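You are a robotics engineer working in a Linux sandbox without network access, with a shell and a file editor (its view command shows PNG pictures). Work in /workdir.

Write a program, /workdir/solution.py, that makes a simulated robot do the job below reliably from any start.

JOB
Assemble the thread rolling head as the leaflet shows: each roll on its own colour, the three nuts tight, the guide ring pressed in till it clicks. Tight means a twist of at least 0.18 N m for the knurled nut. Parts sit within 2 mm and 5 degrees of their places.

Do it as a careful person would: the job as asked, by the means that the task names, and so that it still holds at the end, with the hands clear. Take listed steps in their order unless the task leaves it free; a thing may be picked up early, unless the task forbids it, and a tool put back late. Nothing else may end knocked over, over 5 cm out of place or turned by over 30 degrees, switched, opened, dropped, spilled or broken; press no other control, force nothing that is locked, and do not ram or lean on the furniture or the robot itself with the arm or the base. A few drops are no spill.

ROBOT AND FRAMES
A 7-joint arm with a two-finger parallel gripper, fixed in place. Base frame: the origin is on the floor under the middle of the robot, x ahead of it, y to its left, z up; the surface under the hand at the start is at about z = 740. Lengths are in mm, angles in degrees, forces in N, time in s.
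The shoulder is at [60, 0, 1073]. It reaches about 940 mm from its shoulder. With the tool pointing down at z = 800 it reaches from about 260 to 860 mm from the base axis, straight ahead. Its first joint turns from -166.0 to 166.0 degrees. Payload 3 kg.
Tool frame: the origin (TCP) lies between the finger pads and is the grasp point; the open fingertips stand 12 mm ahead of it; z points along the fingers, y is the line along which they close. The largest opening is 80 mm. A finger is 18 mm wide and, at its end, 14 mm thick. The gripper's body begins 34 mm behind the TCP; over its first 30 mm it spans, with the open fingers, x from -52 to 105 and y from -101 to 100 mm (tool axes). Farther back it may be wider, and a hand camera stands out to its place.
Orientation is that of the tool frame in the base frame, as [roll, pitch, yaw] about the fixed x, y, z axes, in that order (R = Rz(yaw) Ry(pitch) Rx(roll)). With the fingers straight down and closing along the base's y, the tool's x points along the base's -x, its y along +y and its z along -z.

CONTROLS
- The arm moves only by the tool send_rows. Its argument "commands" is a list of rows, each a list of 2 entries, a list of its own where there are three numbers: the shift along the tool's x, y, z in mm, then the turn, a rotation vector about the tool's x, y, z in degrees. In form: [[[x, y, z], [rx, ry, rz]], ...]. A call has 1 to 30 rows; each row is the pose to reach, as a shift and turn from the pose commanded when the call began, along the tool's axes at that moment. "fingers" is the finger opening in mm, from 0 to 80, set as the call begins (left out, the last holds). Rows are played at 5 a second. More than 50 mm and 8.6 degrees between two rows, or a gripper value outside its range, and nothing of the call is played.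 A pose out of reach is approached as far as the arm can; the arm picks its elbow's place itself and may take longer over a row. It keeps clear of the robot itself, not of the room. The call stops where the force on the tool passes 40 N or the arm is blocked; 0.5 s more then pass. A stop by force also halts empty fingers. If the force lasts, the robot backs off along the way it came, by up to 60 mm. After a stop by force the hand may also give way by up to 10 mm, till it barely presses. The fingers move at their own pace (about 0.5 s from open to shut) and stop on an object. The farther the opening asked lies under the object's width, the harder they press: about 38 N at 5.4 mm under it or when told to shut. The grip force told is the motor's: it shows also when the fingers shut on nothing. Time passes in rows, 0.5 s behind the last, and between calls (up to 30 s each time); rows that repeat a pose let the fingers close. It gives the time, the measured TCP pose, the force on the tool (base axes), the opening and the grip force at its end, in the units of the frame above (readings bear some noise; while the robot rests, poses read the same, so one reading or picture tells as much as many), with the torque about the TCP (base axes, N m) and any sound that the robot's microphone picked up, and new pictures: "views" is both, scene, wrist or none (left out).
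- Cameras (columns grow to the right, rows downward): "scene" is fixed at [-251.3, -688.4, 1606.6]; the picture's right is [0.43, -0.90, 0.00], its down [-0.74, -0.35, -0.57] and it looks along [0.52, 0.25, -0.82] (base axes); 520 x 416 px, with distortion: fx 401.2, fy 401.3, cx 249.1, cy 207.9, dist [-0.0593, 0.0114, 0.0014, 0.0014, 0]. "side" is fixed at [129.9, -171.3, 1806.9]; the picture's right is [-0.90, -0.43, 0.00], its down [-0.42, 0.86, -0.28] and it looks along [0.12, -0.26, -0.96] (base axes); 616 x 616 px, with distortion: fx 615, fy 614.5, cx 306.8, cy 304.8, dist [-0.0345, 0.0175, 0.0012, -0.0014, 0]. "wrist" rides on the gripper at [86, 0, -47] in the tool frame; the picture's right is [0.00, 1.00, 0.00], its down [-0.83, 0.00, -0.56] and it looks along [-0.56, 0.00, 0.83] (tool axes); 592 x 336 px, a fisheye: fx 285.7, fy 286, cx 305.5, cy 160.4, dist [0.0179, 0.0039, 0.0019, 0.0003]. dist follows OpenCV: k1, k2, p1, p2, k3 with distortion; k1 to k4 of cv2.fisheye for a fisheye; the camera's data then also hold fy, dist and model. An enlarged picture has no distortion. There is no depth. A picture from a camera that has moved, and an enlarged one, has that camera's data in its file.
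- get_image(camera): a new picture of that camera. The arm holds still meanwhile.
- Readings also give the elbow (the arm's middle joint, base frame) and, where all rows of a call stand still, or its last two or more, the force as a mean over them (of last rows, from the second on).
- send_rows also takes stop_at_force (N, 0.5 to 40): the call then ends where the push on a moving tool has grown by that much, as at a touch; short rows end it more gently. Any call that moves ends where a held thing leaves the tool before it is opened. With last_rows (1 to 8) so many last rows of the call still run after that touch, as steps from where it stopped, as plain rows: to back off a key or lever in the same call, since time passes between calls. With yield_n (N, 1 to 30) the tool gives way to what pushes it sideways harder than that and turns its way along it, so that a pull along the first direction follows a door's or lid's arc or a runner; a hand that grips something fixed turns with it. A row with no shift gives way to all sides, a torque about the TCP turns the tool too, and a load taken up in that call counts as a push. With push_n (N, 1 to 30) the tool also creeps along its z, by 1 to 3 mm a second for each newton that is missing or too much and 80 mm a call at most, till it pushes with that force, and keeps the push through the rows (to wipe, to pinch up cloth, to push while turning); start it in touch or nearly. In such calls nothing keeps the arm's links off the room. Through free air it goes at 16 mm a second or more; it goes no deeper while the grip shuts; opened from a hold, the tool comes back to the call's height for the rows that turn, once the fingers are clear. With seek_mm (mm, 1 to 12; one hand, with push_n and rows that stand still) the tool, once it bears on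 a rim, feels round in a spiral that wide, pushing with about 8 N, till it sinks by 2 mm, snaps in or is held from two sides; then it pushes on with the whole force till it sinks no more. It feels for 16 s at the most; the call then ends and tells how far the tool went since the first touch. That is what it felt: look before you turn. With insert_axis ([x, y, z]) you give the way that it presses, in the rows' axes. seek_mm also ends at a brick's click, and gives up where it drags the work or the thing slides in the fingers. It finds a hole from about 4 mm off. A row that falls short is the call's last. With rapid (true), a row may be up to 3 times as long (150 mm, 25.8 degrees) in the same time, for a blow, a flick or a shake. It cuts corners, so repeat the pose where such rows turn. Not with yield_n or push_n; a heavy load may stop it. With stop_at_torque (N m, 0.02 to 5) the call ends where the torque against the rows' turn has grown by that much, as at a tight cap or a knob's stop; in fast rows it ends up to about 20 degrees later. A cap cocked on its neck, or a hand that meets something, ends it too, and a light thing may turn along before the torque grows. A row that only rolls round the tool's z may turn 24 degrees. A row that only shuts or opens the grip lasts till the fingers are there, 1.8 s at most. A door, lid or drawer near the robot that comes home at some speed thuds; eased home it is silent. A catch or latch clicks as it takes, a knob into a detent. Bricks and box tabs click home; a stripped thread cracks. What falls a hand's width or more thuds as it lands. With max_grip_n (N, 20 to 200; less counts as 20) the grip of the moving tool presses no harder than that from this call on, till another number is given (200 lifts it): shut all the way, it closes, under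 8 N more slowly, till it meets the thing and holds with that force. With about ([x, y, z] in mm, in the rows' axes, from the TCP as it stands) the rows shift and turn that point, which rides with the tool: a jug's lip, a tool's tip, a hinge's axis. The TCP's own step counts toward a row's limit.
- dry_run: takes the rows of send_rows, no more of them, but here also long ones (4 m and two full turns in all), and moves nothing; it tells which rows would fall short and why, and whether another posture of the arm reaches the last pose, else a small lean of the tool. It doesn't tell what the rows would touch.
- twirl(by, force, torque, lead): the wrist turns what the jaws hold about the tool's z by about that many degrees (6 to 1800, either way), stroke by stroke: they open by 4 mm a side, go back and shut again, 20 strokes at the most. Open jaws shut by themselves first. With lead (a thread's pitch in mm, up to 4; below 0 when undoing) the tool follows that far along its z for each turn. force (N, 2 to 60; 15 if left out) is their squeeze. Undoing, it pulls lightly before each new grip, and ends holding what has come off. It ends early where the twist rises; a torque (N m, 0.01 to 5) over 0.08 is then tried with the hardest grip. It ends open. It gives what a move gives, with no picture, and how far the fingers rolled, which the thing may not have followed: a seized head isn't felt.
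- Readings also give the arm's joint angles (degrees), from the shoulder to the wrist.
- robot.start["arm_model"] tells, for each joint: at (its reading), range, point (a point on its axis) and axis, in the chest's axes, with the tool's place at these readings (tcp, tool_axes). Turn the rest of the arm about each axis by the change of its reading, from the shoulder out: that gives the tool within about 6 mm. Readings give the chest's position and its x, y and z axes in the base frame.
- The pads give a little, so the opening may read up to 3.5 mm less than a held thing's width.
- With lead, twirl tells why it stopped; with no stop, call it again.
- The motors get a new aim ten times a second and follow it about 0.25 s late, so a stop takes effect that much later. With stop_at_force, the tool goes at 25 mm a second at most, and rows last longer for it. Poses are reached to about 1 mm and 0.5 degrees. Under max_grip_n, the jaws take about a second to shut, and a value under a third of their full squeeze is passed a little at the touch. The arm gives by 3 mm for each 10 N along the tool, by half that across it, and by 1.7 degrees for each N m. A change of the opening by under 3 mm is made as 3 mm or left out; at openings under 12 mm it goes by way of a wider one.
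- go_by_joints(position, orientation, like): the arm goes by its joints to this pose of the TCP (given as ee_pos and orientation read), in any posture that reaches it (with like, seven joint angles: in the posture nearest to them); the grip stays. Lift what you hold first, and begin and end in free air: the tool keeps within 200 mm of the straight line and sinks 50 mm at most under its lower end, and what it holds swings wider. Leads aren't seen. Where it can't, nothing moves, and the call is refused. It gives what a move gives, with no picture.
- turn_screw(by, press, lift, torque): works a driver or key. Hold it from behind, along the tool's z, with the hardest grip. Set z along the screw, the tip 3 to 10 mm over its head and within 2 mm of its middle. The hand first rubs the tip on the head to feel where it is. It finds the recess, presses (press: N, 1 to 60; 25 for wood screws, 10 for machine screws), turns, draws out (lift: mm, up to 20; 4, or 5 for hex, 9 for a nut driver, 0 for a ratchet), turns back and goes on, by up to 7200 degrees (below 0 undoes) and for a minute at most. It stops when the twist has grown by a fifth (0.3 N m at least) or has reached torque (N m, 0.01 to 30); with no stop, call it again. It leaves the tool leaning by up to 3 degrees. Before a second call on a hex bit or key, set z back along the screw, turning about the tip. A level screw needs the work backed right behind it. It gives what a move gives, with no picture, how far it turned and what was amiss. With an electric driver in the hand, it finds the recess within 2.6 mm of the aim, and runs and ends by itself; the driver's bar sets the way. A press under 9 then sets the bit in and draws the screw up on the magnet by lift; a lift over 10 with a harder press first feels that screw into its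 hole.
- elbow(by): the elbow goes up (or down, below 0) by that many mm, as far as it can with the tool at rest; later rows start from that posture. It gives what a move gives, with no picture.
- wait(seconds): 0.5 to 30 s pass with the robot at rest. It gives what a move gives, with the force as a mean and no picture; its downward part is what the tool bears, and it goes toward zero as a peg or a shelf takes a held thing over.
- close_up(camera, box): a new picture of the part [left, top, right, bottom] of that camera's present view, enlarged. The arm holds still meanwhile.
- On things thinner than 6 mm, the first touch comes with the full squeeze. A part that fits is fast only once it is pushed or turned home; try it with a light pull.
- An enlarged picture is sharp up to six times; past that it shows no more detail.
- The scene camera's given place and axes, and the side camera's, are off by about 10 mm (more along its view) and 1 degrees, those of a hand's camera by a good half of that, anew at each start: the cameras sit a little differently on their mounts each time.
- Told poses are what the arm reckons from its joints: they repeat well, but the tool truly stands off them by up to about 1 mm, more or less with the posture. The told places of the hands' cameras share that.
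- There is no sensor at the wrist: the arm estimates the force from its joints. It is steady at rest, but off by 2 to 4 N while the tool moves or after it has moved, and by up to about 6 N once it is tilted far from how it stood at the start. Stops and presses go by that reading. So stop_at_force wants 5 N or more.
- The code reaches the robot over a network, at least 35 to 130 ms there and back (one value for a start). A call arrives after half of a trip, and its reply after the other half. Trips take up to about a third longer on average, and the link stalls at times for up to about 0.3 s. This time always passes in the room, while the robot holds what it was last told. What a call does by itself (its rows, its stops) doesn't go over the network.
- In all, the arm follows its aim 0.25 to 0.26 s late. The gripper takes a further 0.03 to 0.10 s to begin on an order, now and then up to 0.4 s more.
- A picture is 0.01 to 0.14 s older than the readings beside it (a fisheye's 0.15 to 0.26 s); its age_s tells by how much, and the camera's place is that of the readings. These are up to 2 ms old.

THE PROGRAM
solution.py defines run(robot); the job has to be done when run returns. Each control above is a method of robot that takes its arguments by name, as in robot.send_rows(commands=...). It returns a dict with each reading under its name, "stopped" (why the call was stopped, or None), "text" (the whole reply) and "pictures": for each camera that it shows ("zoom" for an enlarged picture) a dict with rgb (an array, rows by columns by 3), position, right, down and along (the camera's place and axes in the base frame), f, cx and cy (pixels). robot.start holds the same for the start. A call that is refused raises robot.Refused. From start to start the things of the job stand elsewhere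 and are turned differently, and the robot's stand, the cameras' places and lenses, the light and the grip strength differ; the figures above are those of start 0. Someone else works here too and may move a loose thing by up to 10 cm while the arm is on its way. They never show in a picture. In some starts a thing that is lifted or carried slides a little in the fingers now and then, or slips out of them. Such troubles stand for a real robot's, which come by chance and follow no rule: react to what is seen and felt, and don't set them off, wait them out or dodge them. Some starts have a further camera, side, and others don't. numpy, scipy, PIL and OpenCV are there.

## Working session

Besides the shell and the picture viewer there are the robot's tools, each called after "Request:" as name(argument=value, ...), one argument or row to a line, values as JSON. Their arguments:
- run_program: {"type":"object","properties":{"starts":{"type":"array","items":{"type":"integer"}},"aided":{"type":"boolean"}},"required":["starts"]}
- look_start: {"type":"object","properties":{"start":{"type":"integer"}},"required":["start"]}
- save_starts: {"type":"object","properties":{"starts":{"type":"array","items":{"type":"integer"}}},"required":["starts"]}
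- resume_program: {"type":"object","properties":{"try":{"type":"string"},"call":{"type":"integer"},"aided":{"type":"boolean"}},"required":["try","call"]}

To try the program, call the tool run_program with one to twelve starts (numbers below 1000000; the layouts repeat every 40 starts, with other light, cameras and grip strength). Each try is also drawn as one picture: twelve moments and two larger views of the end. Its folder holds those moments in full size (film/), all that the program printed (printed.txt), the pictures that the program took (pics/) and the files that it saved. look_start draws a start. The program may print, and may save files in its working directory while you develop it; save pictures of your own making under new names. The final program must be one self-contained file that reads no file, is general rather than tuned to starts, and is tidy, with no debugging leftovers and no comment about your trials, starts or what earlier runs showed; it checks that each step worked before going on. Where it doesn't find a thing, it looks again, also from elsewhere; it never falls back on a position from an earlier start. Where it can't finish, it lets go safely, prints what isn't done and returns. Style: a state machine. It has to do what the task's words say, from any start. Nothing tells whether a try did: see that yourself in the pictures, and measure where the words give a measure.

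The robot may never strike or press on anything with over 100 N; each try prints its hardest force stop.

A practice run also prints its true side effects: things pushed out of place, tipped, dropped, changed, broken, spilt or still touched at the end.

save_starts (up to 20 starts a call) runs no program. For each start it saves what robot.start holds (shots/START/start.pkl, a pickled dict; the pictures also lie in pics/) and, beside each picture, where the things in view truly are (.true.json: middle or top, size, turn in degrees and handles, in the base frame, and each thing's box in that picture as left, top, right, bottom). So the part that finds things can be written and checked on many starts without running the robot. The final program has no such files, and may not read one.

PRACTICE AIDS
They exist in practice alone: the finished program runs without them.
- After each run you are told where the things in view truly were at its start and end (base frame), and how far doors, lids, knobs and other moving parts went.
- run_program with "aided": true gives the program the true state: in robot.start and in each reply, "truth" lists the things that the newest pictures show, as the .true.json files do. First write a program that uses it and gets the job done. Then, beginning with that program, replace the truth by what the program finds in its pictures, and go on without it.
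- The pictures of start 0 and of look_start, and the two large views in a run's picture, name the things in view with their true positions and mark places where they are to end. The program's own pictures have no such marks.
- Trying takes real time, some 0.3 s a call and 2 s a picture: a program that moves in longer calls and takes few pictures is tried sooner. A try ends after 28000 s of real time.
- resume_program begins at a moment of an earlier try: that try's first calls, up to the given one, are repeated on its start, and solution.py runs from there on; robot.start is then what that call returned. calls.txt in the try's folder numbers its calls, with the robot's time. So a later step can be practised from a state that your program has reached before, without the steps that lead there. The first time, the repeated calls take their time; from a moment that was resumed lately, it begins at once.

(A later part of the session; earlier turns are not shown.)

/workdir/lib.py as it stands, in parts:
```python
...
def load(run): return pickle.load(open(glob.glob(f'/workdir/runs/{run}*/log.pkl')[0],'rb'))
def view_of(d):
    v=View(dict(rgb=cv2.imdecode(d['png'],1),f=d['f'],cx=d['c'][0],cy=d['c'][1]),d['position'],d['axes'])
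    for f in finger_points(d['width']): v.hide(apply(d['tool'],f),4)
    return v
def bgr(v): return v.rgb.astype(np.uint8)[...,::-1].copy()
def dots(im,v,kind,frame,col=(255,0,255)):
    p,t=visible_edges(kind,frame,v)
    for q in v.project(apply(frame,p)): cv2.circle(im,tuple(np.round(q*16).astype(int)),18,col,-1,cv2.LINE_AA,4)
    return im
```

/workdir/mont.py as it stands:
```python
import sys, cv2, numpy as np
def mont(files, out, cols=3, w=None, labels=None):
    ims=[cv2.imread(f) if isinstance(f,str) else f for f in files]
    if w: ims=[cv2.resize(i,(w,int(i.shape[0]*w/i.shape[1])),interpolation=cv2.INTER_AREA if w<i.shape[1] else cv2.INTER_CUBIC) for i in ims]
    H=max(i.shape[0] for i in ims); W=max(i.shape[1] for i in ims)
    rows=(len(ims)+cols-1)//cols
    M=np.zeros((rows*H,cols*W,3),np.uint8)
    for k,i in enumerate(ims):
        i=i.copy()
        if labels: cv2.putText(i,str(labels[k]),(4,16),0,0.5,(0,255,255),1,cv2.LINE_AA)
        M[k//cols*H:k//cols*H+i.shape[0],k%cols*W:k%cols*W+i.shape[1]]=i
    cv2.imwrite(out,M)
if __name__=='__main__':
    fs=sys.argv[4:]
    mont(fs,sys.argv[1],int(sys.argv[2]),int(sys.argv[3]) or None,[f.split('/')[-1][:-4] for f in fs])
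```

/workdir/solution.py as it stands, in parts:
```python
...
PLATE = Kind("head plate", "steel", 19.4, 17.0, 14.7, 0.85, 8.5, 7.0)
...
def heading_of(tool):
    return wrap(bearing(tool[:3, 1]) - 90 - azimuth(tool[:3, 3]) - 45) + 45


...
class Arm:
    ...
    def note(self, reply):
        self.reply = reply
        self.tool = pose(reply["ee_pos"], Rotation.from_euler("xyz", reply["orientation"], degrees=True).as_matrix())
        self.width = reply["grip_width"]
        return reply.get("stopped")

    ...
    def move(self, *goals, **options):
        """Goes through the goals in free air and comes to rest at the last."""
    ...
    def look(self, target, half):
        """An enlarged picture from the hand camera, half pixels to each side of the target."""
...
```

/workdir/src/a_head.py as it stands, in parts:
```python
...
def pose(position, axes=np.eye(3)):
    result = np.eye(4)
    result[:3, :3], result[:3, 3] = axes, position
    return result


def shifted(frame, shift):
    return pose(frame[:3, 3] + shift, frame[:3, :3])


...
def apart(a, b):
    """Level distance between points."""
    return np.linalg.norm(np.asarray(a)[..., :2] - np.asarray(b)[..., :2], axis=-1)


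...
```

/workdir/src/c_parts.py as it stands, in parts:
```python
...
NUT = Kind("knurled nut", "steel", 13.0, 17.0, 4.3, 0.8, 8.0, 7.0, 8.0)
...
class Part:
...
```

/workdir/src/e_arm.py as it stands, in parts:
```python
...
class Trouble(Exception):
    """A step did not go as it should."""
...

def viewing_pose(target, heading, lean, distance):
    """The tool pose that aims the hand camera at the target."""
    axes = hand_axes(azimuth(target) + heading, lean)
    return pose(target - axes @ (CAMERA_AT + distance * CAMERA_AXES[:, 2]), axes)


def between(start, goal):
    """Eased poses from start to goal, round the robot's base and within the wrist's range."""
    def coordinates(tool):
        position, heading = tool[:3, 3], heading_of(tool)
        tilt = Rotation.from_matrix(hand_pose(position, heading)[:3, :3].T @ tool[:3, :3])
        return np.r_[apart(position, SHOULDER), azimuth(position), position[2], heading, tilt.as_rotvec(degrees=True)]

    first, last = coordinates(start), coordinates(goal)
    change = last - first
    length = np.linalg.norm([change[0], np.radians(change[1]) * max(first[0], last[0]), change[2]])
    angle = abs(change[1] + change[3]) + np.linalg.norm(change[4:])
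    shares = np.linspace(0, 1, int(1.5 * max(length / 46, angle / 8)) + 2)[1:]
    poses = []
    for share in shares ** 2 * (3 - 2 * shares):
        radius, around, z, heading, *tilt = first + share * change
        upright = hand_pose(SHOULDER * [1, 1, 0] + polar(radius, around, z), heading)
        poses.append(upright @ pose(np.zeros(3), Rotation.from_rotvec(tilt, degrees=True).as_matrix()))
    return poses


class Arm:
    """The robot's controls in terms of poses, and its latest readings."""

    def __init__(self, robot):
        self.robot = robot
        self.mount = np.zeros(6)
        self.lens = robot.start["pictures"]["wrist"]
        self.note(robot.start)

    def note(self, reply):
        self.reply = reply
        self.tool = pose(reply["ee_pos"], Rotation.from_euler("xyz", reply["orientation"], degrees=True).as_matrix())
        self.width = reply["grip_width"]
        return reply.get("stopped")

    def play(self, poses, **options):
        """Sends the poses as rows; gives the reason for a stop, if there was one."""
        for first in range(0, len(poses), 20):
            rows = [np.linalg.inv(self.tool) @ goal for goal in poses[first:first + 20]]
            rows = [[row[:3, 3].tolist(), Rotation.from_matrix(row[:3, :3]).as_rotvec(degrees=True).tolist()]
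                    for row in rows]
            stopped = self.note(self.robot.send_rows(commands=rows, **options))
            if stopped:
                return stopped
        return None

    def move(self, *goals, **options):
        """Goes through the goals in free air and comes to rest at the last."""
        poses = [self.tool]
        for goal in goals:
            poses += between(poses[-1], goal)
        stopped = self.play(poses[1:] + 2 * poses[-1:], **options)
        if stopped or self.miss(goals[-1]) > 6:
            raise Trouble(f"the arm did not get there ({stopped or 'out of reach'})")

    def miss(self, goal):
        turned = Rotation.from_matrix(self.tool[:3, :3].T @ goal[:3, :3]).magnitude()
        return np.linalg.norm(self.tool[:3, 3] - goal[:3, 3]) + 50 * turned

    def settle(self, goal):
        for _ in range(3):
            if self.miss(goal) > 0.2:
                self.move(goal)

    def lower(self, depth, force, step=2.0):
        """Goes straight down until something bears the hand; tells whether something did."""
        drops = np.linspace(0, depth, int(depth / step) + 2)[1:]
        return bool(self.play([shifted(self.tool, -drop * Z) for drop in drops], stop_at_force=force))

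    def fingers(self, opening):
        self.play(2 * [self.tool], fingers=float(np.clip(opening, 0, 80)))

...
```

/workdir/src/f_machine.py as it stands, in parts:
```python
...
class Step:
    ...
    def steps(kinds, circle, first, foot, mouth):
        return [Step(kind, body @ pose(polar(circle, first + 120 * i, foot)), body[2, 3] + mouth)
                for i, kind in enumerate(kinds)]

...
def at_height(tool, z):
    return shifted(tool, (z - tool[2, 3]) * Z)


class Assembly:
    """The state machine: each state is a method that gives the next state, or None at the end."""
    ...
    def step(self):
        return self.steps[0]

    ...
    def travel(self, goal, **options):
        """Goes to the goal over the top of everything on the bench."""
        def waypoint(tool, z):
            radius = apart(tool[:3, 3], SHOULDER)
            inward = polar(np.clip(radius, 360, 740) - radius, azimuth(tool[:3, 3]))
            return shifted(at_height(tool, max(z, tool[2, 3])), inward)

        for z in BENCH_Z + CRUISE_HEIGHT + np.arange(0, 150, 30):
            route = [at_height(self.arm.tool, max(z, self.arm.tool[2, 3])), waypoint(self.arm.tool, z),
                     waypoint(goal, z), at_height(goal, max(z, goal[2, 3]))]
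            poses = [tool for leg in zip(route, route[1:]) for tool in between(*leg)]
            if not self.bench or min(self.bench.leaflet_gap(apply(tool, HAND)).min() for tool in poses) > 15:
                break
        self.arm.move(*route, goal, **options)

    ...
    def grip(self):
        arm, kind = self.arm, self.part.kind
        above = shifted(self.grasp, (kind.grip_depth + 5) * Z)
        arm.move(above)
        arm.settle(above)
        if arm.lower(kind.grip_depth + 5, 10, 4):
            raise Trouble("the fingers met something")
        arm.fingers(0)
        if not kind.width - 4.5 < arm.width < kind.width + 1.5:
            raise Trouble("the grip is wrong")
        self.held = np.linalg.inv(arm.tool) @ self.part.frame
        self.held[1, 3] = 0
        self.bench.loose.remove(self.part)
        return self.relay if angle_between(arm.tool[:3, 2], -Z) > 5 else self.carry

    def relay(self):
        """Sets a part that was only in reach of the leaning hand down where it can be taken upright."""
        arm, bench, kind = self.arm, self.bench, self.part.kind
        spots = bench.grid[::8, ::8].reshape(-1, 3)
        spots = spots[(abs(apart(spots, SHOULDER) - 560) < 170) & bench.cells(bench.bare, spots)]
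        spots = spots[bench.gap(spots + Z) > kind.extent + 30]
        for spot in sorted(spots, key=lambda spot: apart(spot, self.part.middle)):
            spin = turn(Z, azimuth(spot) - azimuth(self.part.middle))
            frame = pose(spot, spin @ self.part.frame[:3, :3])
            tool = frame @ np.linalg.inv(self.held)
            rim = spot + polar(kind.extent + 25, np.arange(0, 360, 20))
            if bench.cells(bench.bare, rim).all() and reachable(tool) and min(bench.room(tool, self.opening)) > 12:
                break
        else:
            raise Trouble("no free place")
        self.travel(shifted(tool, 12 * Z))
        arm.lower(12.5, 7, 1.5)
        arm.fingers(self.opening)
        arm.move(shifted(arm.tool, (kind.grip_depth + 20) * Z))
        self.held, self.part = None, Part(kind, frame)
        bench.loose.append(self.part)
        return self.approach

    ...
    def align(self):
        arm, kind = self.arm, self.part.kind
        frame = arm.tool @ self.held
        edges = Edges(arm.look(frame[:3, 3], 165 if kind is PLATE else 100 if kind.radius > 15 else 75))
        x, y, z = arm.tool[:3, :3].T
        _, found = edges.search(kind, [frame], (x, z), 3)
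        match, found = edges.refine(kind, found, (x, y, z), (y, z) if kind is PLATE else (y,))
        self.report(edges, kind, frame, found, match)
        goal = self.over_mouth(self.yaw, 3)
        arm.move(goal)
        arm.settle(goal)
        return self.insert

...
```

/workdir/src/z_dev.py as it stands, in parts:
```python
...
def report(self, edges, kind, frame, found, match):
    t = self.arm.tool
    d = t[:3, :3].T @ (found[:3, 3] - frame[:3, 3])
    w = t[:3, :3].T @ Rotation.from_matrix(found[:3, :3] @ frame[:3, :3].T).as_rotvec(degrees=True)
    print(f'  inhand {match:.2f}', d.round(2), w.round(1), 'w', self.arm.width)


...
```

View /workdir/v/a.png

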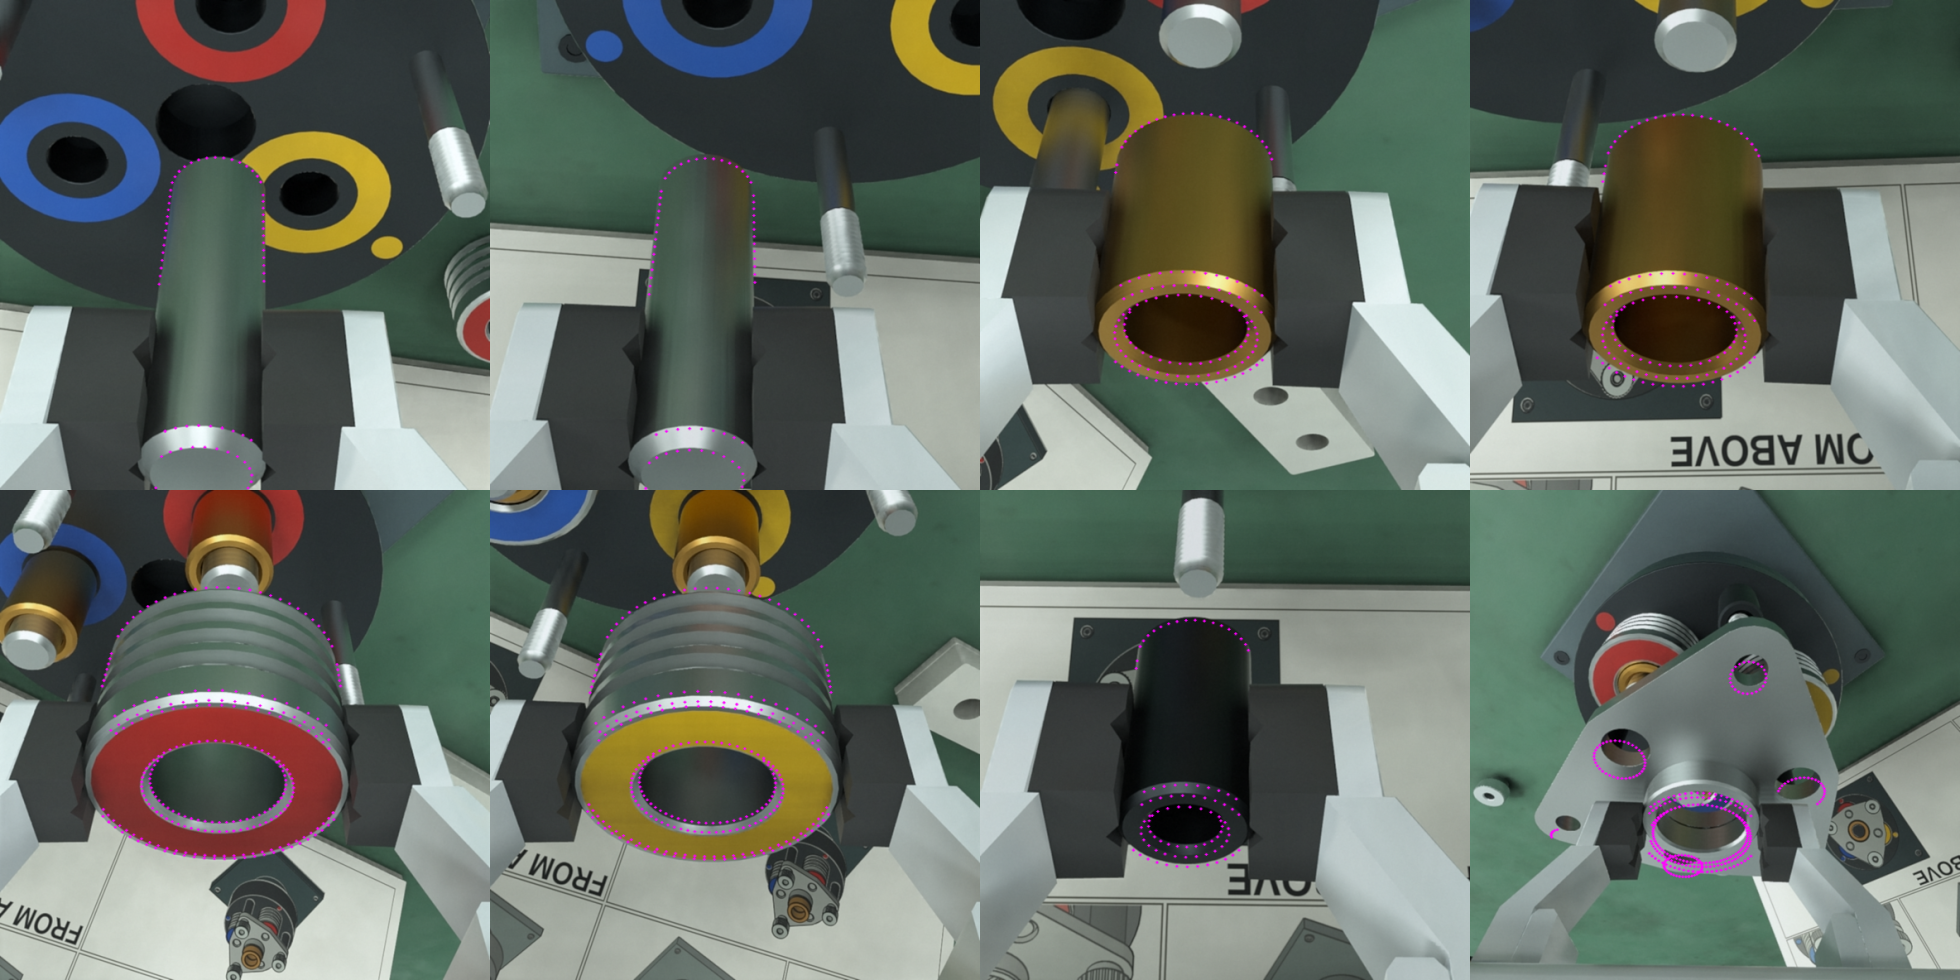

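```bash
cd /workdir && cat > res.py <<'E'
"""res.py RUN state steps_left [nth] [extra...]: builds solution.py to resume there; prints the call number"""
import sys,pickle,glob,base64,build
run,state,left=sys.argv[1:4]; rest=sys.argv[4:]
nth=int(rest.pop(0)) if rest and rest[0].lstrip('-').isdigit() else 0
f=glob.glob(f'/workdir/runs/{run}*/log.pkl')[0]
L=pickle.load(open(f,'rb'))
c,name,n,blob=[s for s in L['snaps'] if s[1]==state and s[2]==int(left)][nth]
src=build.src+'\n\n'+open('src/z_dev.py').read()+f'\nRESUME = ({name!r}, {base64.b85encode(blob)!r})\n'
for e in rest: src+='\n\n'+open(f'src/{e}.py').read()
open('solution.py','w').write(src)
print(f.split('/')[-2],'call',c+L.get('base',0))
E
python3 - <<'E'
p='/workdir/src/f_machine.py'; s=open(p).read()
s=s.replace('''        self.report(edges, kind, frame, found, match)
''','''        self.report(edges, kind, frame, found, match)
        if np.linalg.norm(found[:3, 3] - frame[:3, 3]) > 2.2 or kind is PLATE:
            self.held = np.linalg.inv(arm.tool) @ found
''')
open(p,'w').write(s)
E
cat > src/x1.py <<'E'
def tr(m, name):
    r = m.robot.get_image(camera='scene')
    return [(t['centre'], t.get('turn')) for t in r.get('truth', []) if t['name'] == name and abs(t['centre'][2] - 850) < 30]

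def tighten(self):
    arm = self.arm
    print(tr(self, 'knurled nut'))
    for by in (360, 720, 1800, 1800):
        z0, h0 = arm.tool[2, 3], heading_of(arm.tool)
        arm.note(self.robot.twirl(by=by, lead=1.25, torque=0.3))
        print('dz', round(arm.tool[2, 3] - z0, 2), 'heading', round(h0), round(heading_of(arm.tool)), 'foot', round((arm.tool @ self.held)[2, 3] - self.body[2, 3], 1), tr(self, 'knurled nut'))
    arm.move(at_height(arm.tool, self.body[2, 3] + 95))
    arm.look(self.step.seat[:3, 3], 60)
    return None
Assembly.tighten = tighten
DEV_TEXT = 900
E
python3 res.py 008 align 5 x1; tail -8 runs/008_start2/calls.txt | cut -c1-200; python3 - <<'E'
import pickle
L=pickle.load(open('/workdir/runs/008_start2/log.pkl','rb'))
print(len(L['calls'])); print(L['truth'][0] if isinstance(L['truth'],list) else str(L['truth'])[:400])
t=0
for c in L['calls'][104:124]:
    print(c[0],c[1],len(c[2].get('commands',[])),c[3].get('time_s'),c[3].get('ee_pos'),c[3].get('force'),c[3].get('stopped'))
print(L['calls'][-1][3]['text'])
E
```

```text
008_start2 call 265
264 462.2 s send_rows
265 464.4 s send_rows
266 464.4 s close_up
267 465.7 s send_rows
268 466.8 s send_rows
269 468.0 s send_rows
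270 469.1 s send_rows
271 471.7 s send_rows
271
{'name': 'roll spindle', 'centre': [306.0, 178.0, 763.0], 'size': [14.0, 14.0, 47.0], 'yaw': 92.0, 'tilt': 0, 'foot_top_z': [740.0, 787.0]}
release send_rows 5 184.8 [464.2, 266.5, 904.7] [-1.4, 0.1, 0.2] None
approach send_rows 18 189.2 [254.1, 432.4, 817.6] [-0.1, 0.1, 1.6] None
approach close_up 0 None None None None
grip send_rows 4 190.9 [253.5, 432.4, 782.8] [-0.8, -0.2, 3.1] None
grip send_rows 3 192.0 [254.5, 433.3, 782.8] [-0.9, -0.3, 2.7] None
grip send_rows 3 193.2 [254.7, 432.5, 782.8] [-0.8, -0.4, 2.0] None
grip send_rows 3 194.3 [253.9, 433.7, 782.8] [-0.2, 0.1, 2.5] None
grip send_rows 6 196.1 [254.0, 433.3, 761.2] [0.1, -0.6, 2.8] None
grip send_rows 2 197.2 [253.7, 433.3, 761.0] [-0.3, -0.7, 3.1] None
carry send_rows 20 202.0 [520.3, 282.1, 913.1] [-0.6, 0.4, 1.8] None
carry send_rows 3 203.1 [519.3, 282.5, 891.0] [-1.0, 0.5, 1.7] None
align close_up 0 None None None None
align send_rows 3 204.4 [519.9, 281.9, 867.3] [0.2, -0.2, 0.5] None
align send_rows 3 205.6 [520.5, 282.8, 867.1] [-0.2, -0.6, 1.0] None
align send_rows 3 206.7 [519.5, 282.5, 866.6] [-0.2, -0.5, 1.3] None
align send_rows 3 207.9 [519.5, 281.6, 867.5] [-0.7, -0.4, 1.3] None
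insert send_rows 20 212.4 [519.8, 282.0, 831.0] [-2.2, -0.8, 6.7] None
release send_rows 2 214.0 [519.7, 281.9, 830.9] [-0.6, -0.2, 1.8] None
release send_rows 5 215.6 [519.9, 281.7, 901.9] [-0.4, -0.6, 2.3] None
approach send_rows 20 220.4 [221.9, 633.0, 936.3] [-0.4, -0.9, 2.4] None
time_s: 471.7
ee_pos: [486.5, 290.6, 862.2]
orientation: [-179.8, 0.0, 178.6]
force: [0.3, -0.1, -3.0]
moment: [-0.01, 0.0, 0.12]
grip_width: 37.5
finger_force: 36.1
joint angles: [90.0, 26.0, -53.6, 132.4, 35.4, 37.1, 11.1]
elbow: [127.0, 183.0, 1335.0]
joints allow a turn about the tool's z of: [120.0, -240.0]
chest position: [0.1, -0.1, 1073.1]
chest axes: [[1.0, 0.0, -0.0001], [0.0, 1.0, 0.0], [0.0001, 0.0, 1.0]]
stopped in row 10: the force on the tool changed by as much as was asked; the commanded pose now lies on the row's line, as far along as the tool got
```

```bash
cd /workdir && cat > t_cmd.py <<'E'
from lib import *
L=load('008'); cmd=None
def P(r): return pose(r['ee_pos'],Rotation.from_euler('xyz',r['orientation'],degrees=True).as_matrix())
prev=None
for i,(st,name,kw,r) in enumerate(L['calls']):
    if name!='send_rows': continue
    m=P(r)
    if cmd is None or r['stopped']: cmd=m.copy(); continue
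    row=kw['commands'][-1]; d=pose(row[0],Rotation.from_rotvec(row[1],degrees=True).as_matrix())
    cmd=cmd@d
    if 22<i<62: print(i,st,len(kw['commands']),np.round(np.linalg.norm(row[0]),1),(m[:3,3]-cmd[:3,3]).round(1),Rotation.from_matrix(m[:3,:3]@cmd[:3,:3].T).as_rotvec(degrees=True).round(2),r['joint angles'])
E
python3 t_cmd.py
```

```text
23 approach 17 297.8 [ 0.1 -0.4 -0. ] [0.22 0.16 0.45] [73.2, 12.6, -16.6, 144.5, 8.9, 23.5, -16.7]
25 grip 4 34.8 [-0.1 -0.2 -0. ] [0.31 0.12 0.2 ] [71.0, 18.3, -13.5, 143.8, 13.0, 18.8, -19.2]
26 grip 3 0.2 [-0.3 -0.1  0. ] [ 0.4   0.08 -0.05] [71.0, 18.3, -13.5, 143.8, 13.0, 18.8, -19.2]
27 grip 3 0.2 [-0.3  0.1  0.1] [-0.05  0.06  0.2 ] [71.3, 18.3, -13.8, 143.5, 12.3, 19.4, -19.0]
28 grip 3 0.2 [-0.4  0.1  0.2] [-0.   -0.07  0.45] [70.9, 18.2, -13.4, 143.8, 12.9, 18.8, -19.6]
29 grip 7 24.0 [-0.1  0.5  0.7] [0.04 0.02 0.45] [68.8, 22.3, -10.8, 142.7, 15.1, 15.7, -21.3]
30 grip 2 0.0 [0.  0.4 0.7] [-0.   -0.07  0.45] [68.8, 22.3, -10.9, 142.7, 15.1, 15.7, -21.3]
31 carry 18 222.1 [ 0.8 -0.7 -0.1] [0.34 0.06 0.34] [59.2, 4.8, -25.7, 140.4, 4.1, 35.2, -25.2]
33 align 4 56.0 [ 0.5 -0.2 -0.3] [0.2  0.04 0.33] [62.1, 14.0, -26.9, 140.2, 13.2, 27.8, -31.3]
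34 align 3 0.4 [ 0.3  0.2 -0.4] [0.06 0.01 0.33] [62.1, 14.0, -26.9, 140.2, 13.2, 27.8, -31.3]
35 align 3 0.4 [ 0.1  0.5 -0.5] [-0.08 -0.01  0.32] [62.1, 14.0, -26.9, 140.2, 13.2, 27.8, -31.3]
36 align 3 0.4 [-0.1  0.8 -0.6] [-0.22 -0.04  0.32] [62.1, 14.0, -26.9, 140.2, 13.2, 27.8, -31.3]
37 insert 10 18.9 [0.8 0.3 1.3] [ 0.14 -0.05  0.22] [60.3, 16.7, -24.7, 139.9, 16.4, 25.5, -33.8]
38 release 2 0.0 [0.6 0.2 0.4] [ 0.14 -0.05  0.22] [60.2, 16.8, -24.6, 139.9, 16.6, 25.3, -34.0]
39 release 5 69.4 [ 0.4  0.2 -0. ] [ 0.14 -0.05  0.22] [62.9, 5.9, -29.0, 140.3, 5.3, 34.4, -25.8]
40 approach 16 193.4 [ 0.3 -0.4  0.2] [0.17 0.17 0.24] [61.9, -6.6, -27.2, 166.9, -13.2, 29.1, -8.9]
42 grip 4 35.5 [ 0.4 -0.5  0.1] [ 0.14 -0.04  0.38] [63.2, 2.9, -26.4, 166.5, -6.1, 20.3, -13.5]
43 grip 3 0.3 [1.1 0.  0.3] [0.19 0.04 0.26] [63.1, 3.0, -26.2, 166.3, -5.1, 20.6, -14.1]
44 grip 3 0.9 [ 0.5 -0.6  0.6] [0.3  0.2  0.13] [63.1, 2.8, -26.2, 166.5, -5.3, 20.6, -13.9]
45 grip 3 0.9 [1.  0.1 0.4] [ 0.28 -0.02  0.37] [63.2, 3.1, -26.2, 166.3, -5.9, 20.3, -13.6]
46 grip 7 24.0 [ 0.5 -0.4  0.4] [ 0.28 -0.02  0.37] [61.3, 9.5, -22.0, 165.5, 1.9, 15.2, -18.8]
47 grip 2 0.0 [ 0.5 -0.4  0.5] [0.33 0.06 0.35] [61.3, 9.5, -22.0, 165.5, 2.0, 15.2, -18.8]
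48 relay 19 116.4 [ 0.5  0.3 -0.4] [-0.09 -0.07  0.33] [58.8, 16.9, -30.2, 150.0, 12.6, 25.5, -27.0]
50 relay 2 0.0 [0. 0. 0.] [ 0. -0.  0.] [57.2, 19.2, -28.1, 149.4, 14.9, 24.0, -28.5]
51 relay 4 39.0 [ 0.  -0.7  0.2] [-0. -0. -0.] [61.1, 11.3, -34.1, 150.9, 6.0, 29.4, -22.6]
52 approach 14 18.6 [ 0.1 -0.3  0.1] [ 0.14 -0.   -0.29] [63.4, 5.1, -37.5, 157.3, 10.0, 18.9, -26.9]
54 grip 4 34.9 [ 0.7 -0.7 -0.1] [ 0.28 -0.01 -0.1 ] [60.2, 13.6, -30.1, 155.2, 28.5, 14.6, -41.0]
55 grip 3 0.8 [ 0.1 -0.1 -0.4] [ 0.42 -0.01  0.08] [60.3, 13.6, -30.1, 155.3, 28.4, 14.6, -40.8]
56 grip 3 0.9 [ 0.5 -0.6  0.2] [ 0.07  0.07 -0.23] [61.3, 13.5, -31.4, 155.2, 27.0, 15.0, -39.1]
57 grip 3 0.9 [ 0.2 -0.1 -0.1] [ 0.21  0.07 -0.05] [60.2, 13.6, -30.1, 155.2, 28.4, 14.6, -40.8]
58 grip 7 24.0 [ 0.2  0.1 -0.1] [0.21 0.07 0.05] [54.0, 18.3, -22.1, 153.4, 36.5, 11.7, -47.0]
59 grip 2 0.0 [-0.  -0.   0.3] [0.21 0.07 0.05] [54.0, 18.2, -22.2, 153.4, 36.4, 11.8, -47.0]
60 carry 17 205.0 [ 0.4 -0.7  0.1] [0.2  0.21 0.14] [70.4, 15.7, -38.8, 128.8, 15.5, 39.9, -28.6]
```

Request:
resume_program(
  try="008_start2",
  call=265,
  aided=true,
)

```text
start 2: the program ran to its end; ended at 702 s after 36 calls; force stops 0; side effects: none; picture: runs/009_start2/film.png
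truly, at the start (base frame, mm): roll spindle middle [306.0, 178.0, 763.0], turned 92.0 degrees; bronze bush middle [568.0, 156.0, 753.0], turned -17.0 degrees; red thread roll middle [469.0, 453.0, 753.0], turned 73.0 degrees; spacer sleeve middle [335.0, 248.0, 753.0], turned 162.0 degrees; roll spindle middle [323.0, 379.0, 763.0], turned 163.0 degrees; bronze bush middle [255.0, 433.0, 753.0], turned -30.0 degrees; yellow thread roll middle [192.0, 411.0, 753.0], turned -23.0 degrees; spacer sleeve middle [808.0, 236.0, 753.0], turned -97.0 degrees; roll spindle middle [201.0, 557.0, 763.0], turned -126.0 degrees; bronze bush middle [224.0, 635.0, 753.0], turned -21.0 degrees; blue thread roll middle [287.0, 324.0, 753.0], turned 125.0 degrees; spacer sleeve middle [716.0, 103.0, 753.0], turned -41.0 degrees; head plate middle [748.0, -34.0, 748.0], turned -27.0 degrees; knurled nut middle [725.0, 297.0, 748.0], turned -12.0 degrees; knurled nut middle [587.0, -28.0, 748.0], turned 69.0 degrees; knurled nut middle [615.0, 94.0, 748.0], turned 39.0 degrees
truly, at the end (base frame, mm): roll spindle middle [520.0, 282.0, 820.0], turned 83.0 degrees; bronze bush middle [464.0, 267.0, 823.0], turned 3.0 degrees; red thread roll middle [464.0, 267.0, 823.0], turned 98.0 degrees; spacer sleeve middle [502.0, 240.0, 823.0], turned -144.0 degrees; roll spindle middle [464.0, 267.0, 820.0], turned 153.0 degrees; bronze bush middle [520.0, 282.0, 823.0], turned -63.0 degrees; yellow thread roll middle [479.0, 323.0, 823.0], turned -38.0 degrees; spacer sleeve middle [438.0, 304.0, 823.0], turned -148.0 degrees; roll spindle middle [479.0, 322.0, 820.0], turned -167.0 degrees; bronze bush middle [479.0, 322.0, 823.0], turned -75.0 degrees; blue thread roll middle [520.0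, 282.0, 823.0], turned 91.0 degrees; spacer sleeve middle [524.0, 327.0, 823.0], turned -27.0 degrees; head plate middle [493.0, 296.0, 845.0], turned -45.0 degrees; knurled nut middle [725.0, 297.0, 748.0], turned -12.0 degrees; knurled nut middle [587.0, -28.0, 748.0], turned 69.0 degrees; knurled nut middle [501.0, 240.0, 852.0], turned 45.0 degrees
  inhand 0.67 [-0.16  0.06  5.21] [-0.   0.   1.2] w 37.5
  left -0.1 True [-1.7, -1.1, 0.1] short 0
choose c8 t476 knurled nut
  inhand 0.66 [ 0.69  0.06 -0.27] [-0.   0.3 -0. ] w 24.5
  left 7.8 True [-1.0, 0.2, 1.2] short 0
[([501.0, 240.0, 860.0], None)]
  ! 25 twirl time_s: 526.7 | ee_pos: [500.7, 239.4, 871.6] | orientation: [-179.6, 0.1, -126.0] | force: [-2.0, -0.1, 1.7] | mean force: [-1.9, 0.02, 1.7] | moment: [0.17, -0.19, -0.01] | grip_width: 38.8 | finger_force: 0.2 | joint angles: [57.6, 13.4, -27.9, 137.2, 11.4, 31.2, -33.4] | elbow: [170.0, 101.0, 1364.0] | chest position: [-0.0, -0.1, 1073.1] | chest axes: [[1.0, 0.0, 0.0], [0.0, 1.0, 0.0], [0.0, 0.0, 1.0]] | fingers rolled: 360.0 | strokes: 4
dz -0.5 heading 26 25 foot 41.3 [([501.0, 240.0, 859.0], None)]
  ! 27 twirl time_s: 576.8 | ee_pos: [500.9, 239.8, 869.2] | orientation: [-179.6, 0.3, -126.2] | force: [-0.6, -0.1, 1.7] | mean force: [-0.45, -0.08, 1.87] | moment: [0.04, -0.11, 0.07] | grip_width: 38.8 | finger_force: 0.0 | joint angles: [43.6, 12.5, -14.4, 137.4, 5.7, 30.2, -29.2] | elbow: [179.9, 86.1, 1364.1] | chest position: [-0.0, -0.1, 1073.1] | chest axes: [[1.0, 0.0, 0.0], [0.0, 1.0, 0.0], [0.0, 0.0, 1.0]] | fingers rolled: 720.0 | strokes: 6
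dz -2.4 heading 25 25 foot 38.9 [([501.0, 240.0, 856.0], None)]
  ! 29 twirl time_s: 640.3 | ee_pos: [501.0, 239.9, 865.5] | orientation: [-180.0, 0.5, 72.5] | force: [0.0, -0.8, 0.9] | mean force: [-0.2, -0.41, 1.01] | moment: [0.2, -0.01, 0.05] | grip_width: 38.8 | finger_force: 0.0 | joint angles: [76.0, 18.7, -45.4, 136.0, 24.0, 33.3, 119.2] | elbow: [154.9, 136.9, 1354.0] | chest position: [-0.0, -0.1, 1073.1] | chest axes: [[1.0, 0.0, 0.0], [0.0, 1.0, 0.0], [0.0, 0.0, 1.0]] | fingers rolled: 1060.0 | strokes: 7
dz -3.7 heading 25 224 foot 35.2 [([501.0, 240.0, 853.0], None)]
  ! 31 twirl time_s: 700.0 | ee_pos: [501.3, 239.7, 865.8] | orientation: [-179.8, 0.4, 72.1] | force: [-1.0, -0.9, 2.4] | mean force: [-0.76, -1.0, 2.44] | moment: [0.29, -0.08, 0.07] | grip_width: 39.1 | finger_force: 0.0 | joint angles: [76.6, 19.0, -46.1, 135.9, 24.8, 33.7, 118.9] | elbow: [154.0, 138.8, 1353.0] | chest position: [-0.0, -0.1, 1073.1] | chest axes: [[1.0, 0.0, 0.0], [0.0, 1.0, 0.0], [0.0, 0.0, 1.0]] | fingers rolled: 720.0 | strokes: 5
dz 0.3 heading 224 224 foot 35.5 [([501.0, 240.0, 852.0], None)]
```

```bash
cd /workdir && python3 - <<'E'
from lib import *
L=load('009')
for c in L['calls']:
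    if c[1]=='twirl': print(c[2], c[3]['stopped'], '|', c[3]['text'].split('strokes')[1]); print({k:v for k,v in c[3].items() if k not in ('text','truth') and ('roll' in k or 'strok' in k or 'why' in k or 'twi' in k or 'sound' in k)}, [k for k in c[3]])
print(L['calls'][-4][3].get('truth') or L['calls'][-3][3].get('truth'))
D=L['views']; ims=[]
for d in D[-3:]:
    v=view_of(d); ims.append(dots(bgr(v),v,NUT,d['tool']@d['held'] if d['state']=='align' else d['frame'] if d['state']=='approach' else d['seat']))
mont(ims,'v/a.png',3,560)
E
```

```text
{'by': 360, 'lead': 1.25, 'torque': 0.3} None | : 4
{'fingers rolled': 360.0, 'strokes': 4} ['stopped', 'text', 'time_s', 'ee_pos', 'orientation', 'force', 'mean force', 'moment', 'grip_width', 'finger_force', 'joint angles', 'elbow', 'chest position', 'chest axes', 'fingers rolled', 'strokes', 'truth']
{'by': 720, 'lead': 1.25, 'torque': 0.3} None | : 6
{'fingers rolled': 720.0, 'strokes': 6} ['stopped', 'text', 'time_s', 'ee_pos', 'orientation', 'force', 'mean force', 'moment', 'grip_width', 'finger_force', 'joint angles', 'elbow', 'chest position', 'chest axes', 'fingers rolled', 'strokes', 'truth']
{'by': 1800, 'lead': 1.25, 'torque': 0.3} None | : 7
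{'fingers rolled': 1060.0, 'strokes': 7} ['stopped', 'text', 'time_s', 'ee_pos', 'orientation', 'force', 'mean force', 'moment', 'grip_width', 'finger_force', 'joint angles', 'elbow', 'chest position', 'chest axes', 'fingers rolled', 'strokes', 'truth']
{'by': 1800, 'lead': 1.25, 'torque': 0.3} None | : 5
{'fingers rolled': 720.0, 'strokes': 5} ['stopped', 'text', 'time_s', 'ee_pos', 'orientation', 'force', 'mean force', 'moment', 'grip_width', 'finger_force', 'joint angles', 'elbow', 'chest position', 'chest axes', 'fingers rolled', 'strokes', 'truth']
[{'name': 'roll spindle', 'centre': [520.0, 282.0, 820.0], 'size': [14.0, 14.0, 47.0], 'yaw': 83.0, 'tilt': 0, 'foot_top_z': [796.0, 843.0]}, {'name': 'bronze bush', 'centre': [464.0, 267.0, 823.0], 'size': [22.0, 22.0, 26.0], 'yaw': 3.0, 'tilt': 0, 'foot_top_z': [810.0, 836.0]}, {'name': 'red thread roll', 'centre': [464.0, 267.0, 823.0], 'size': [45.0, 45.0, 26.0], 'yaw': 98.0, 'tilt': 0, 'foot_top_z': [810.0, 836.0]}, {'name': 'spacer sleeve', 'centre': [502.0, 240.0, 823.0], 'size': [16.0, 16.0, 27.0], 'yaw': -144.0, 'tilt': 0, 'foot_top_z': [810.0, 837.0]}, {'name': 'roll spindle', 'centre': [464.0, 267.0, 820.0], 'size': [14.0, 14.0, 47.0], 'yaw': 153.0, 'tilt': 0, 'foot_top_z': [796.0, 843.0]}, {'name': 'bronze bush', 'centre': [520.0, 282.0, 823.0], 'size': [22.0, 22.0, 26.0], 'yaw': -63.0, 'tilt': 0, 'foot_top_z': [810.0, 836.0]}, {'name': 'yellow thread roll', 'centre': [479.0, 323.0, 823.0], 'size': [45.0, 45.0, 26.0], 'yaw': -38.0, 'tilt': 0, 'foot_top_z': [810.0, 836.0]}, {'name': 'spacer sleeve', 'centre': [438.0, 304.0, 823.0], 'size': [16.0, 16.0, 27.0], 'yaw': -148.0, 'tilt': 0, 'foot_top_z': [810.0, 837.0]}, {'name': 'roll spindle', 'centre': [479.0, 322.0, 820.0], 'size': [14.0, 14.0, 47.0], 'yaw': -167.0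, 'tilt': 0, 'foot_top_z': [796.0, 843.0]}, {'name': 'bronze bush', 'centre': [479.0, 322.0, 823.0], 'size': [22.0, 22.0, 26.0], 'yaw': -75.0, 'tilt': 0, 'foot_top_z': [810.0, 836.0]}, {'name': 'blue thread roll', 'centre': [520.0, 282.0, 823.0], 'size': [45.0, 45.0, 26.0], 'yaw': 91.0, 'tilt': 0, 'foot_top_z': [810.0, 836.0]}, {'name': 'spacer sleeve', 'centre': [524.0, 327.0, 823.0], 'size': [16.0, 16.0, 27.0], 'yaw': -27.0, 'tilt': 0, 'foot_top_z': [810.0, 837.0]}, {'name': 'head plate', 'centre': [493.0, 296.0, 845.0], 'size': [114.0, 110.0, 17.0], 'yaw': -45.0, 'tilt': 0, 'foot_top_z': [837.0, 854.0]}, {'name': 'knurled nut', 'centre': [725.0, 297.0, 748.0], 'size': [26.0, 26.0, 17.0], 'yaw': -12.0, 'tilt': 0, 'foot_top_z': [740.0, 757.0]}, {'name': 'knurled nut', 'centre': [587.0, -28.0, 748.0], 'size': [26.0, 26.0, 17.0], 'yaw': 69.0, 'tilt': 0, 'foot_top_z': [740.0, 757.0]}, {'name': 'knurled nut', 'centre': [501.0, 240.0, 852.0], 'size': [26.0, 26.0, 17.0], 'yaw': 45.0, 'tilt': 0, 'foot_top_z': [844.0, 861.0]}]
```

View /workdir/v/a.png

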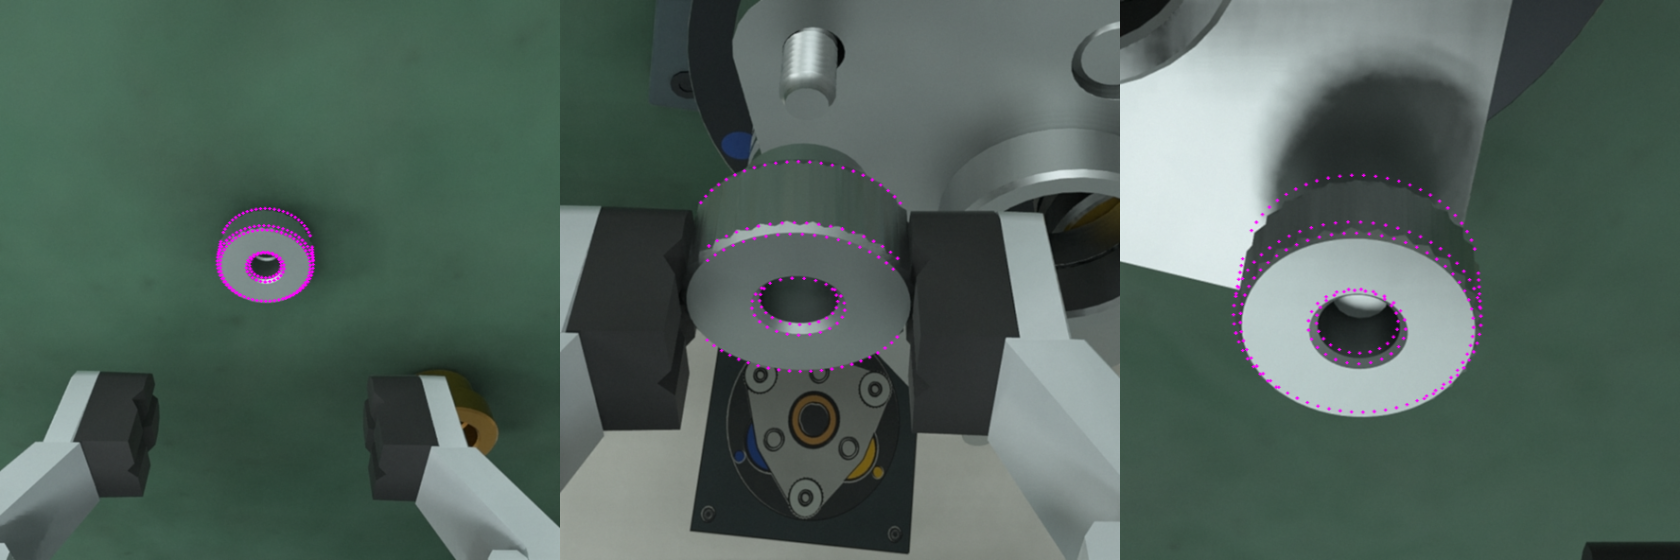

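```bash
cd /workdir && python3 - <<'E'
p='/workdir/src/e_arm.py'; s=open(p).read()
a=s.index('class Arm:'); b=s.index('    def lower(')
s=s[:a]+'''class Arm:
    """The robot's controls in terms of poses, and its latest readings."""

    def __init__(self, robot):
        self.robot = robot
        self.mount = np.zeros(6)
        self.lens = robot.start["pictures"]["wrist"]
        self.note(robot.start)

    def note(self, reply):
        self.reply = reply
        self.tool = pose(reply["ee_pos"], Rotation.from_euler("xyz", reply["orientation"], degrees=True).as_matrix())
        self.aim = self.tool
        self.width = reply["grip_width"]
        return reply.get("stopped")

    def play(self, poses, batch=20, **options):
        """Sends the poses as rows; gives the reason for a stop, if there was one."""
        for first in range(0, len(poses), batch):
            goals = poses[first:first + batch]
            rows = [np.linalg.inv(self.aim) @ goal for goal in goals]
            turns = np.array([Rotation.from_matrix(row[:3, :3]).as_rotvec(degrees=True) for row in rows])
            commands = [[row[:3, 3].tolist(), spin.tolist()] for row, spin in zip(rows, turns)]
            stopped = self.note(self.robot.send_rows(commands=commands, **options))
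            if stopped:
                return stopped
            self.aim = halfway(goals[-1], self.tool, 0.3)
        return None

    def move(self, *goals, **options):
        """Goes through the goals in free air and comes to rest at the last."""
        poses = [self.aim]
        for goal in goals:
            if distance(poses[-1], goal) > 1.5 or goal is goals[-1]:
                poses += between(poses[-1], goal)
        stopped = self.play(poses[1:] + poses[-1:], **options)
        if stopped or distance(self.tool, goals[-1]) > 6:
            raise Trouble(f"the arm did not get there ({stopped or 'out of reach'})")

'''+s[b:]
s=s.replace("shifted(self.tool, -drop * Z)","shifted(self.aim, -drop * Z)").replace("self.play(2 * [self.tool], fingers","self.play([self.aim], fingers")
s=s.replace("for drop in drops], stop_at_force=force)","for drop in drops], 30, stop_at_force=force)")
s=s.replace('''def between(''','''def distance(a, b):
    """How far two tool poses differ, taken at a hand's breadth."""
    return np.linalg.norm(a[:3, 3] - b[:3, 3]) + 50 * Rotation.from_matrix(a[:3, :3].T @ b[:3, :3]).magnitude()


def halfway(a, b, share):
    spin = Rotation.from_matrix(a[:3, :3].T @ b[:3, :3]).as_rotvec()
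    return pose(a[:3, 3] + share * (b[:3, 3] - a[:3, 3]), a[:3, :3] @ Rotation.from_rotvec(share * spin).as_matrix())


def between(''').replace("lean, distance):","lean, span):").replace("CAMERA_AT + distance *","CAMERA_AT + span *")
open(p,'w').write(s)
p='/workdir/src/f_machine.py'; s=open(p).read()
s=s.replace("        arm.settle(above)\n","").replace("        arm.settle(goal)\n","")
s=s.replace("at_height(self.arm.tool, max(z, self.arm.tool[2, 3])), waypoint(self.arm.tool, z)","at_height(self.arm.aim, max(z, self.arm.aim[2, 3])), waypoint(self.arm.aim, z)")
s=s.replace("at_height(arm.tool, self.body","at_height(arm.aim, self.body").replace("arm.move(shifted(arm.tool,","arm.move(shifted(arm.aim,")
open(p,'w').write(s)
E
cat > src/x1.py <<'E'
def tr(m, name):
    r = m.robot.get_image(camera='wrist')
    return [(t['centre'], t['foot_top_z'], t.get('yaw')) for t in r.get('truth', []) if t['name'] == name and apart(t['centre'], m.step.seat[:3, 3]) < 10]

def roll(arm, by, per, lead=0.0, **kw):
    n = int(np.ceil(abs(by) / per))
    rows = [[[0, 0, lead * by * k / n / 360], [0, 0, by * k / n]] for k in range(1, n + 1)]
    return arm.note(arm.robot.send_rows(commands=rows, **kw))

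def tighten(self):
    arm = self.arm
    print(tr(self, 'knurled nut'))
    def show(tag, st):
        r = arm.reply
        print(tag, r['time_s'], 'h', round(heading_of(arm.tool)), 'z', round(arm.tool[2, 3] - self.body[2, 3], 1), 'xy', (arm.tool[:2, 3] - self.step.seat[:2, 3]).round(1), r['force'], r['moment'][2], r['grip_width'], 'q', r['joint angles'][2], r['joint angles'][6], str(st)[:60])
    for k in range(12):
        st = roll(arm, heading_of(arm.tool) + 85, 23, 1.25, stop_at_torque=0.15)
        show('turn', st)
        if st: break
        st = roll(arm, -1e-3, 23, fingers=34)
        st = roll(arm, heading_of(arm.tool) - 175, 23); show('back', st)
        arm.play([arm.aim], fingers=0)
    print(tr(self, 'knurled nut'))
    for k in range(8):
        st = roll(arm, 4, 2); show('inch', st)
    print(tr(self, 'knurled nut'))
    st = roll(arm, -1e-3, 23, fingers=34); show('open', st)
    arm.move(at_height(arm.aim, self.body[2, 3] + 95))
    self.bench.fitted.append(Part(NUT, self.step.seat))
    self.steps = self.steps[-1:]
    return self.choose

def press(self):
    arm = self.arm
    for k in range(14):
        arm.play([shifted(arm.aim, -0.5 * Z), shifted(arm.aim, -1.0 * Z)])
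        arm.aim = arm.tool
        r = arm.reply
        print('press', round((arm.tool @ self.held)[2, 3] - self.body[2, 3], 1), r['force'], r['text'].split('\n')[-1][:50])
        if r['force'][2] > 32: break
    arm.play([shifted(arm.aim, 6 * Z)], fingers=45)
    arm.move(at_height(arm.aim, self.body[2, 3] + 95))
    arm.look(self.step.seat[:3, 3], 80)
    print([t for t in self.robot.get_image(camera='wrist').get('truth', []) if 'ring' in t['name']])
    return None
Assembly.tighten = tighten
Assembly.press = press
DEV_TEXT = 900
E
python3 res.py 008 align 5 x1
```

```text
008_start2 call 265
```

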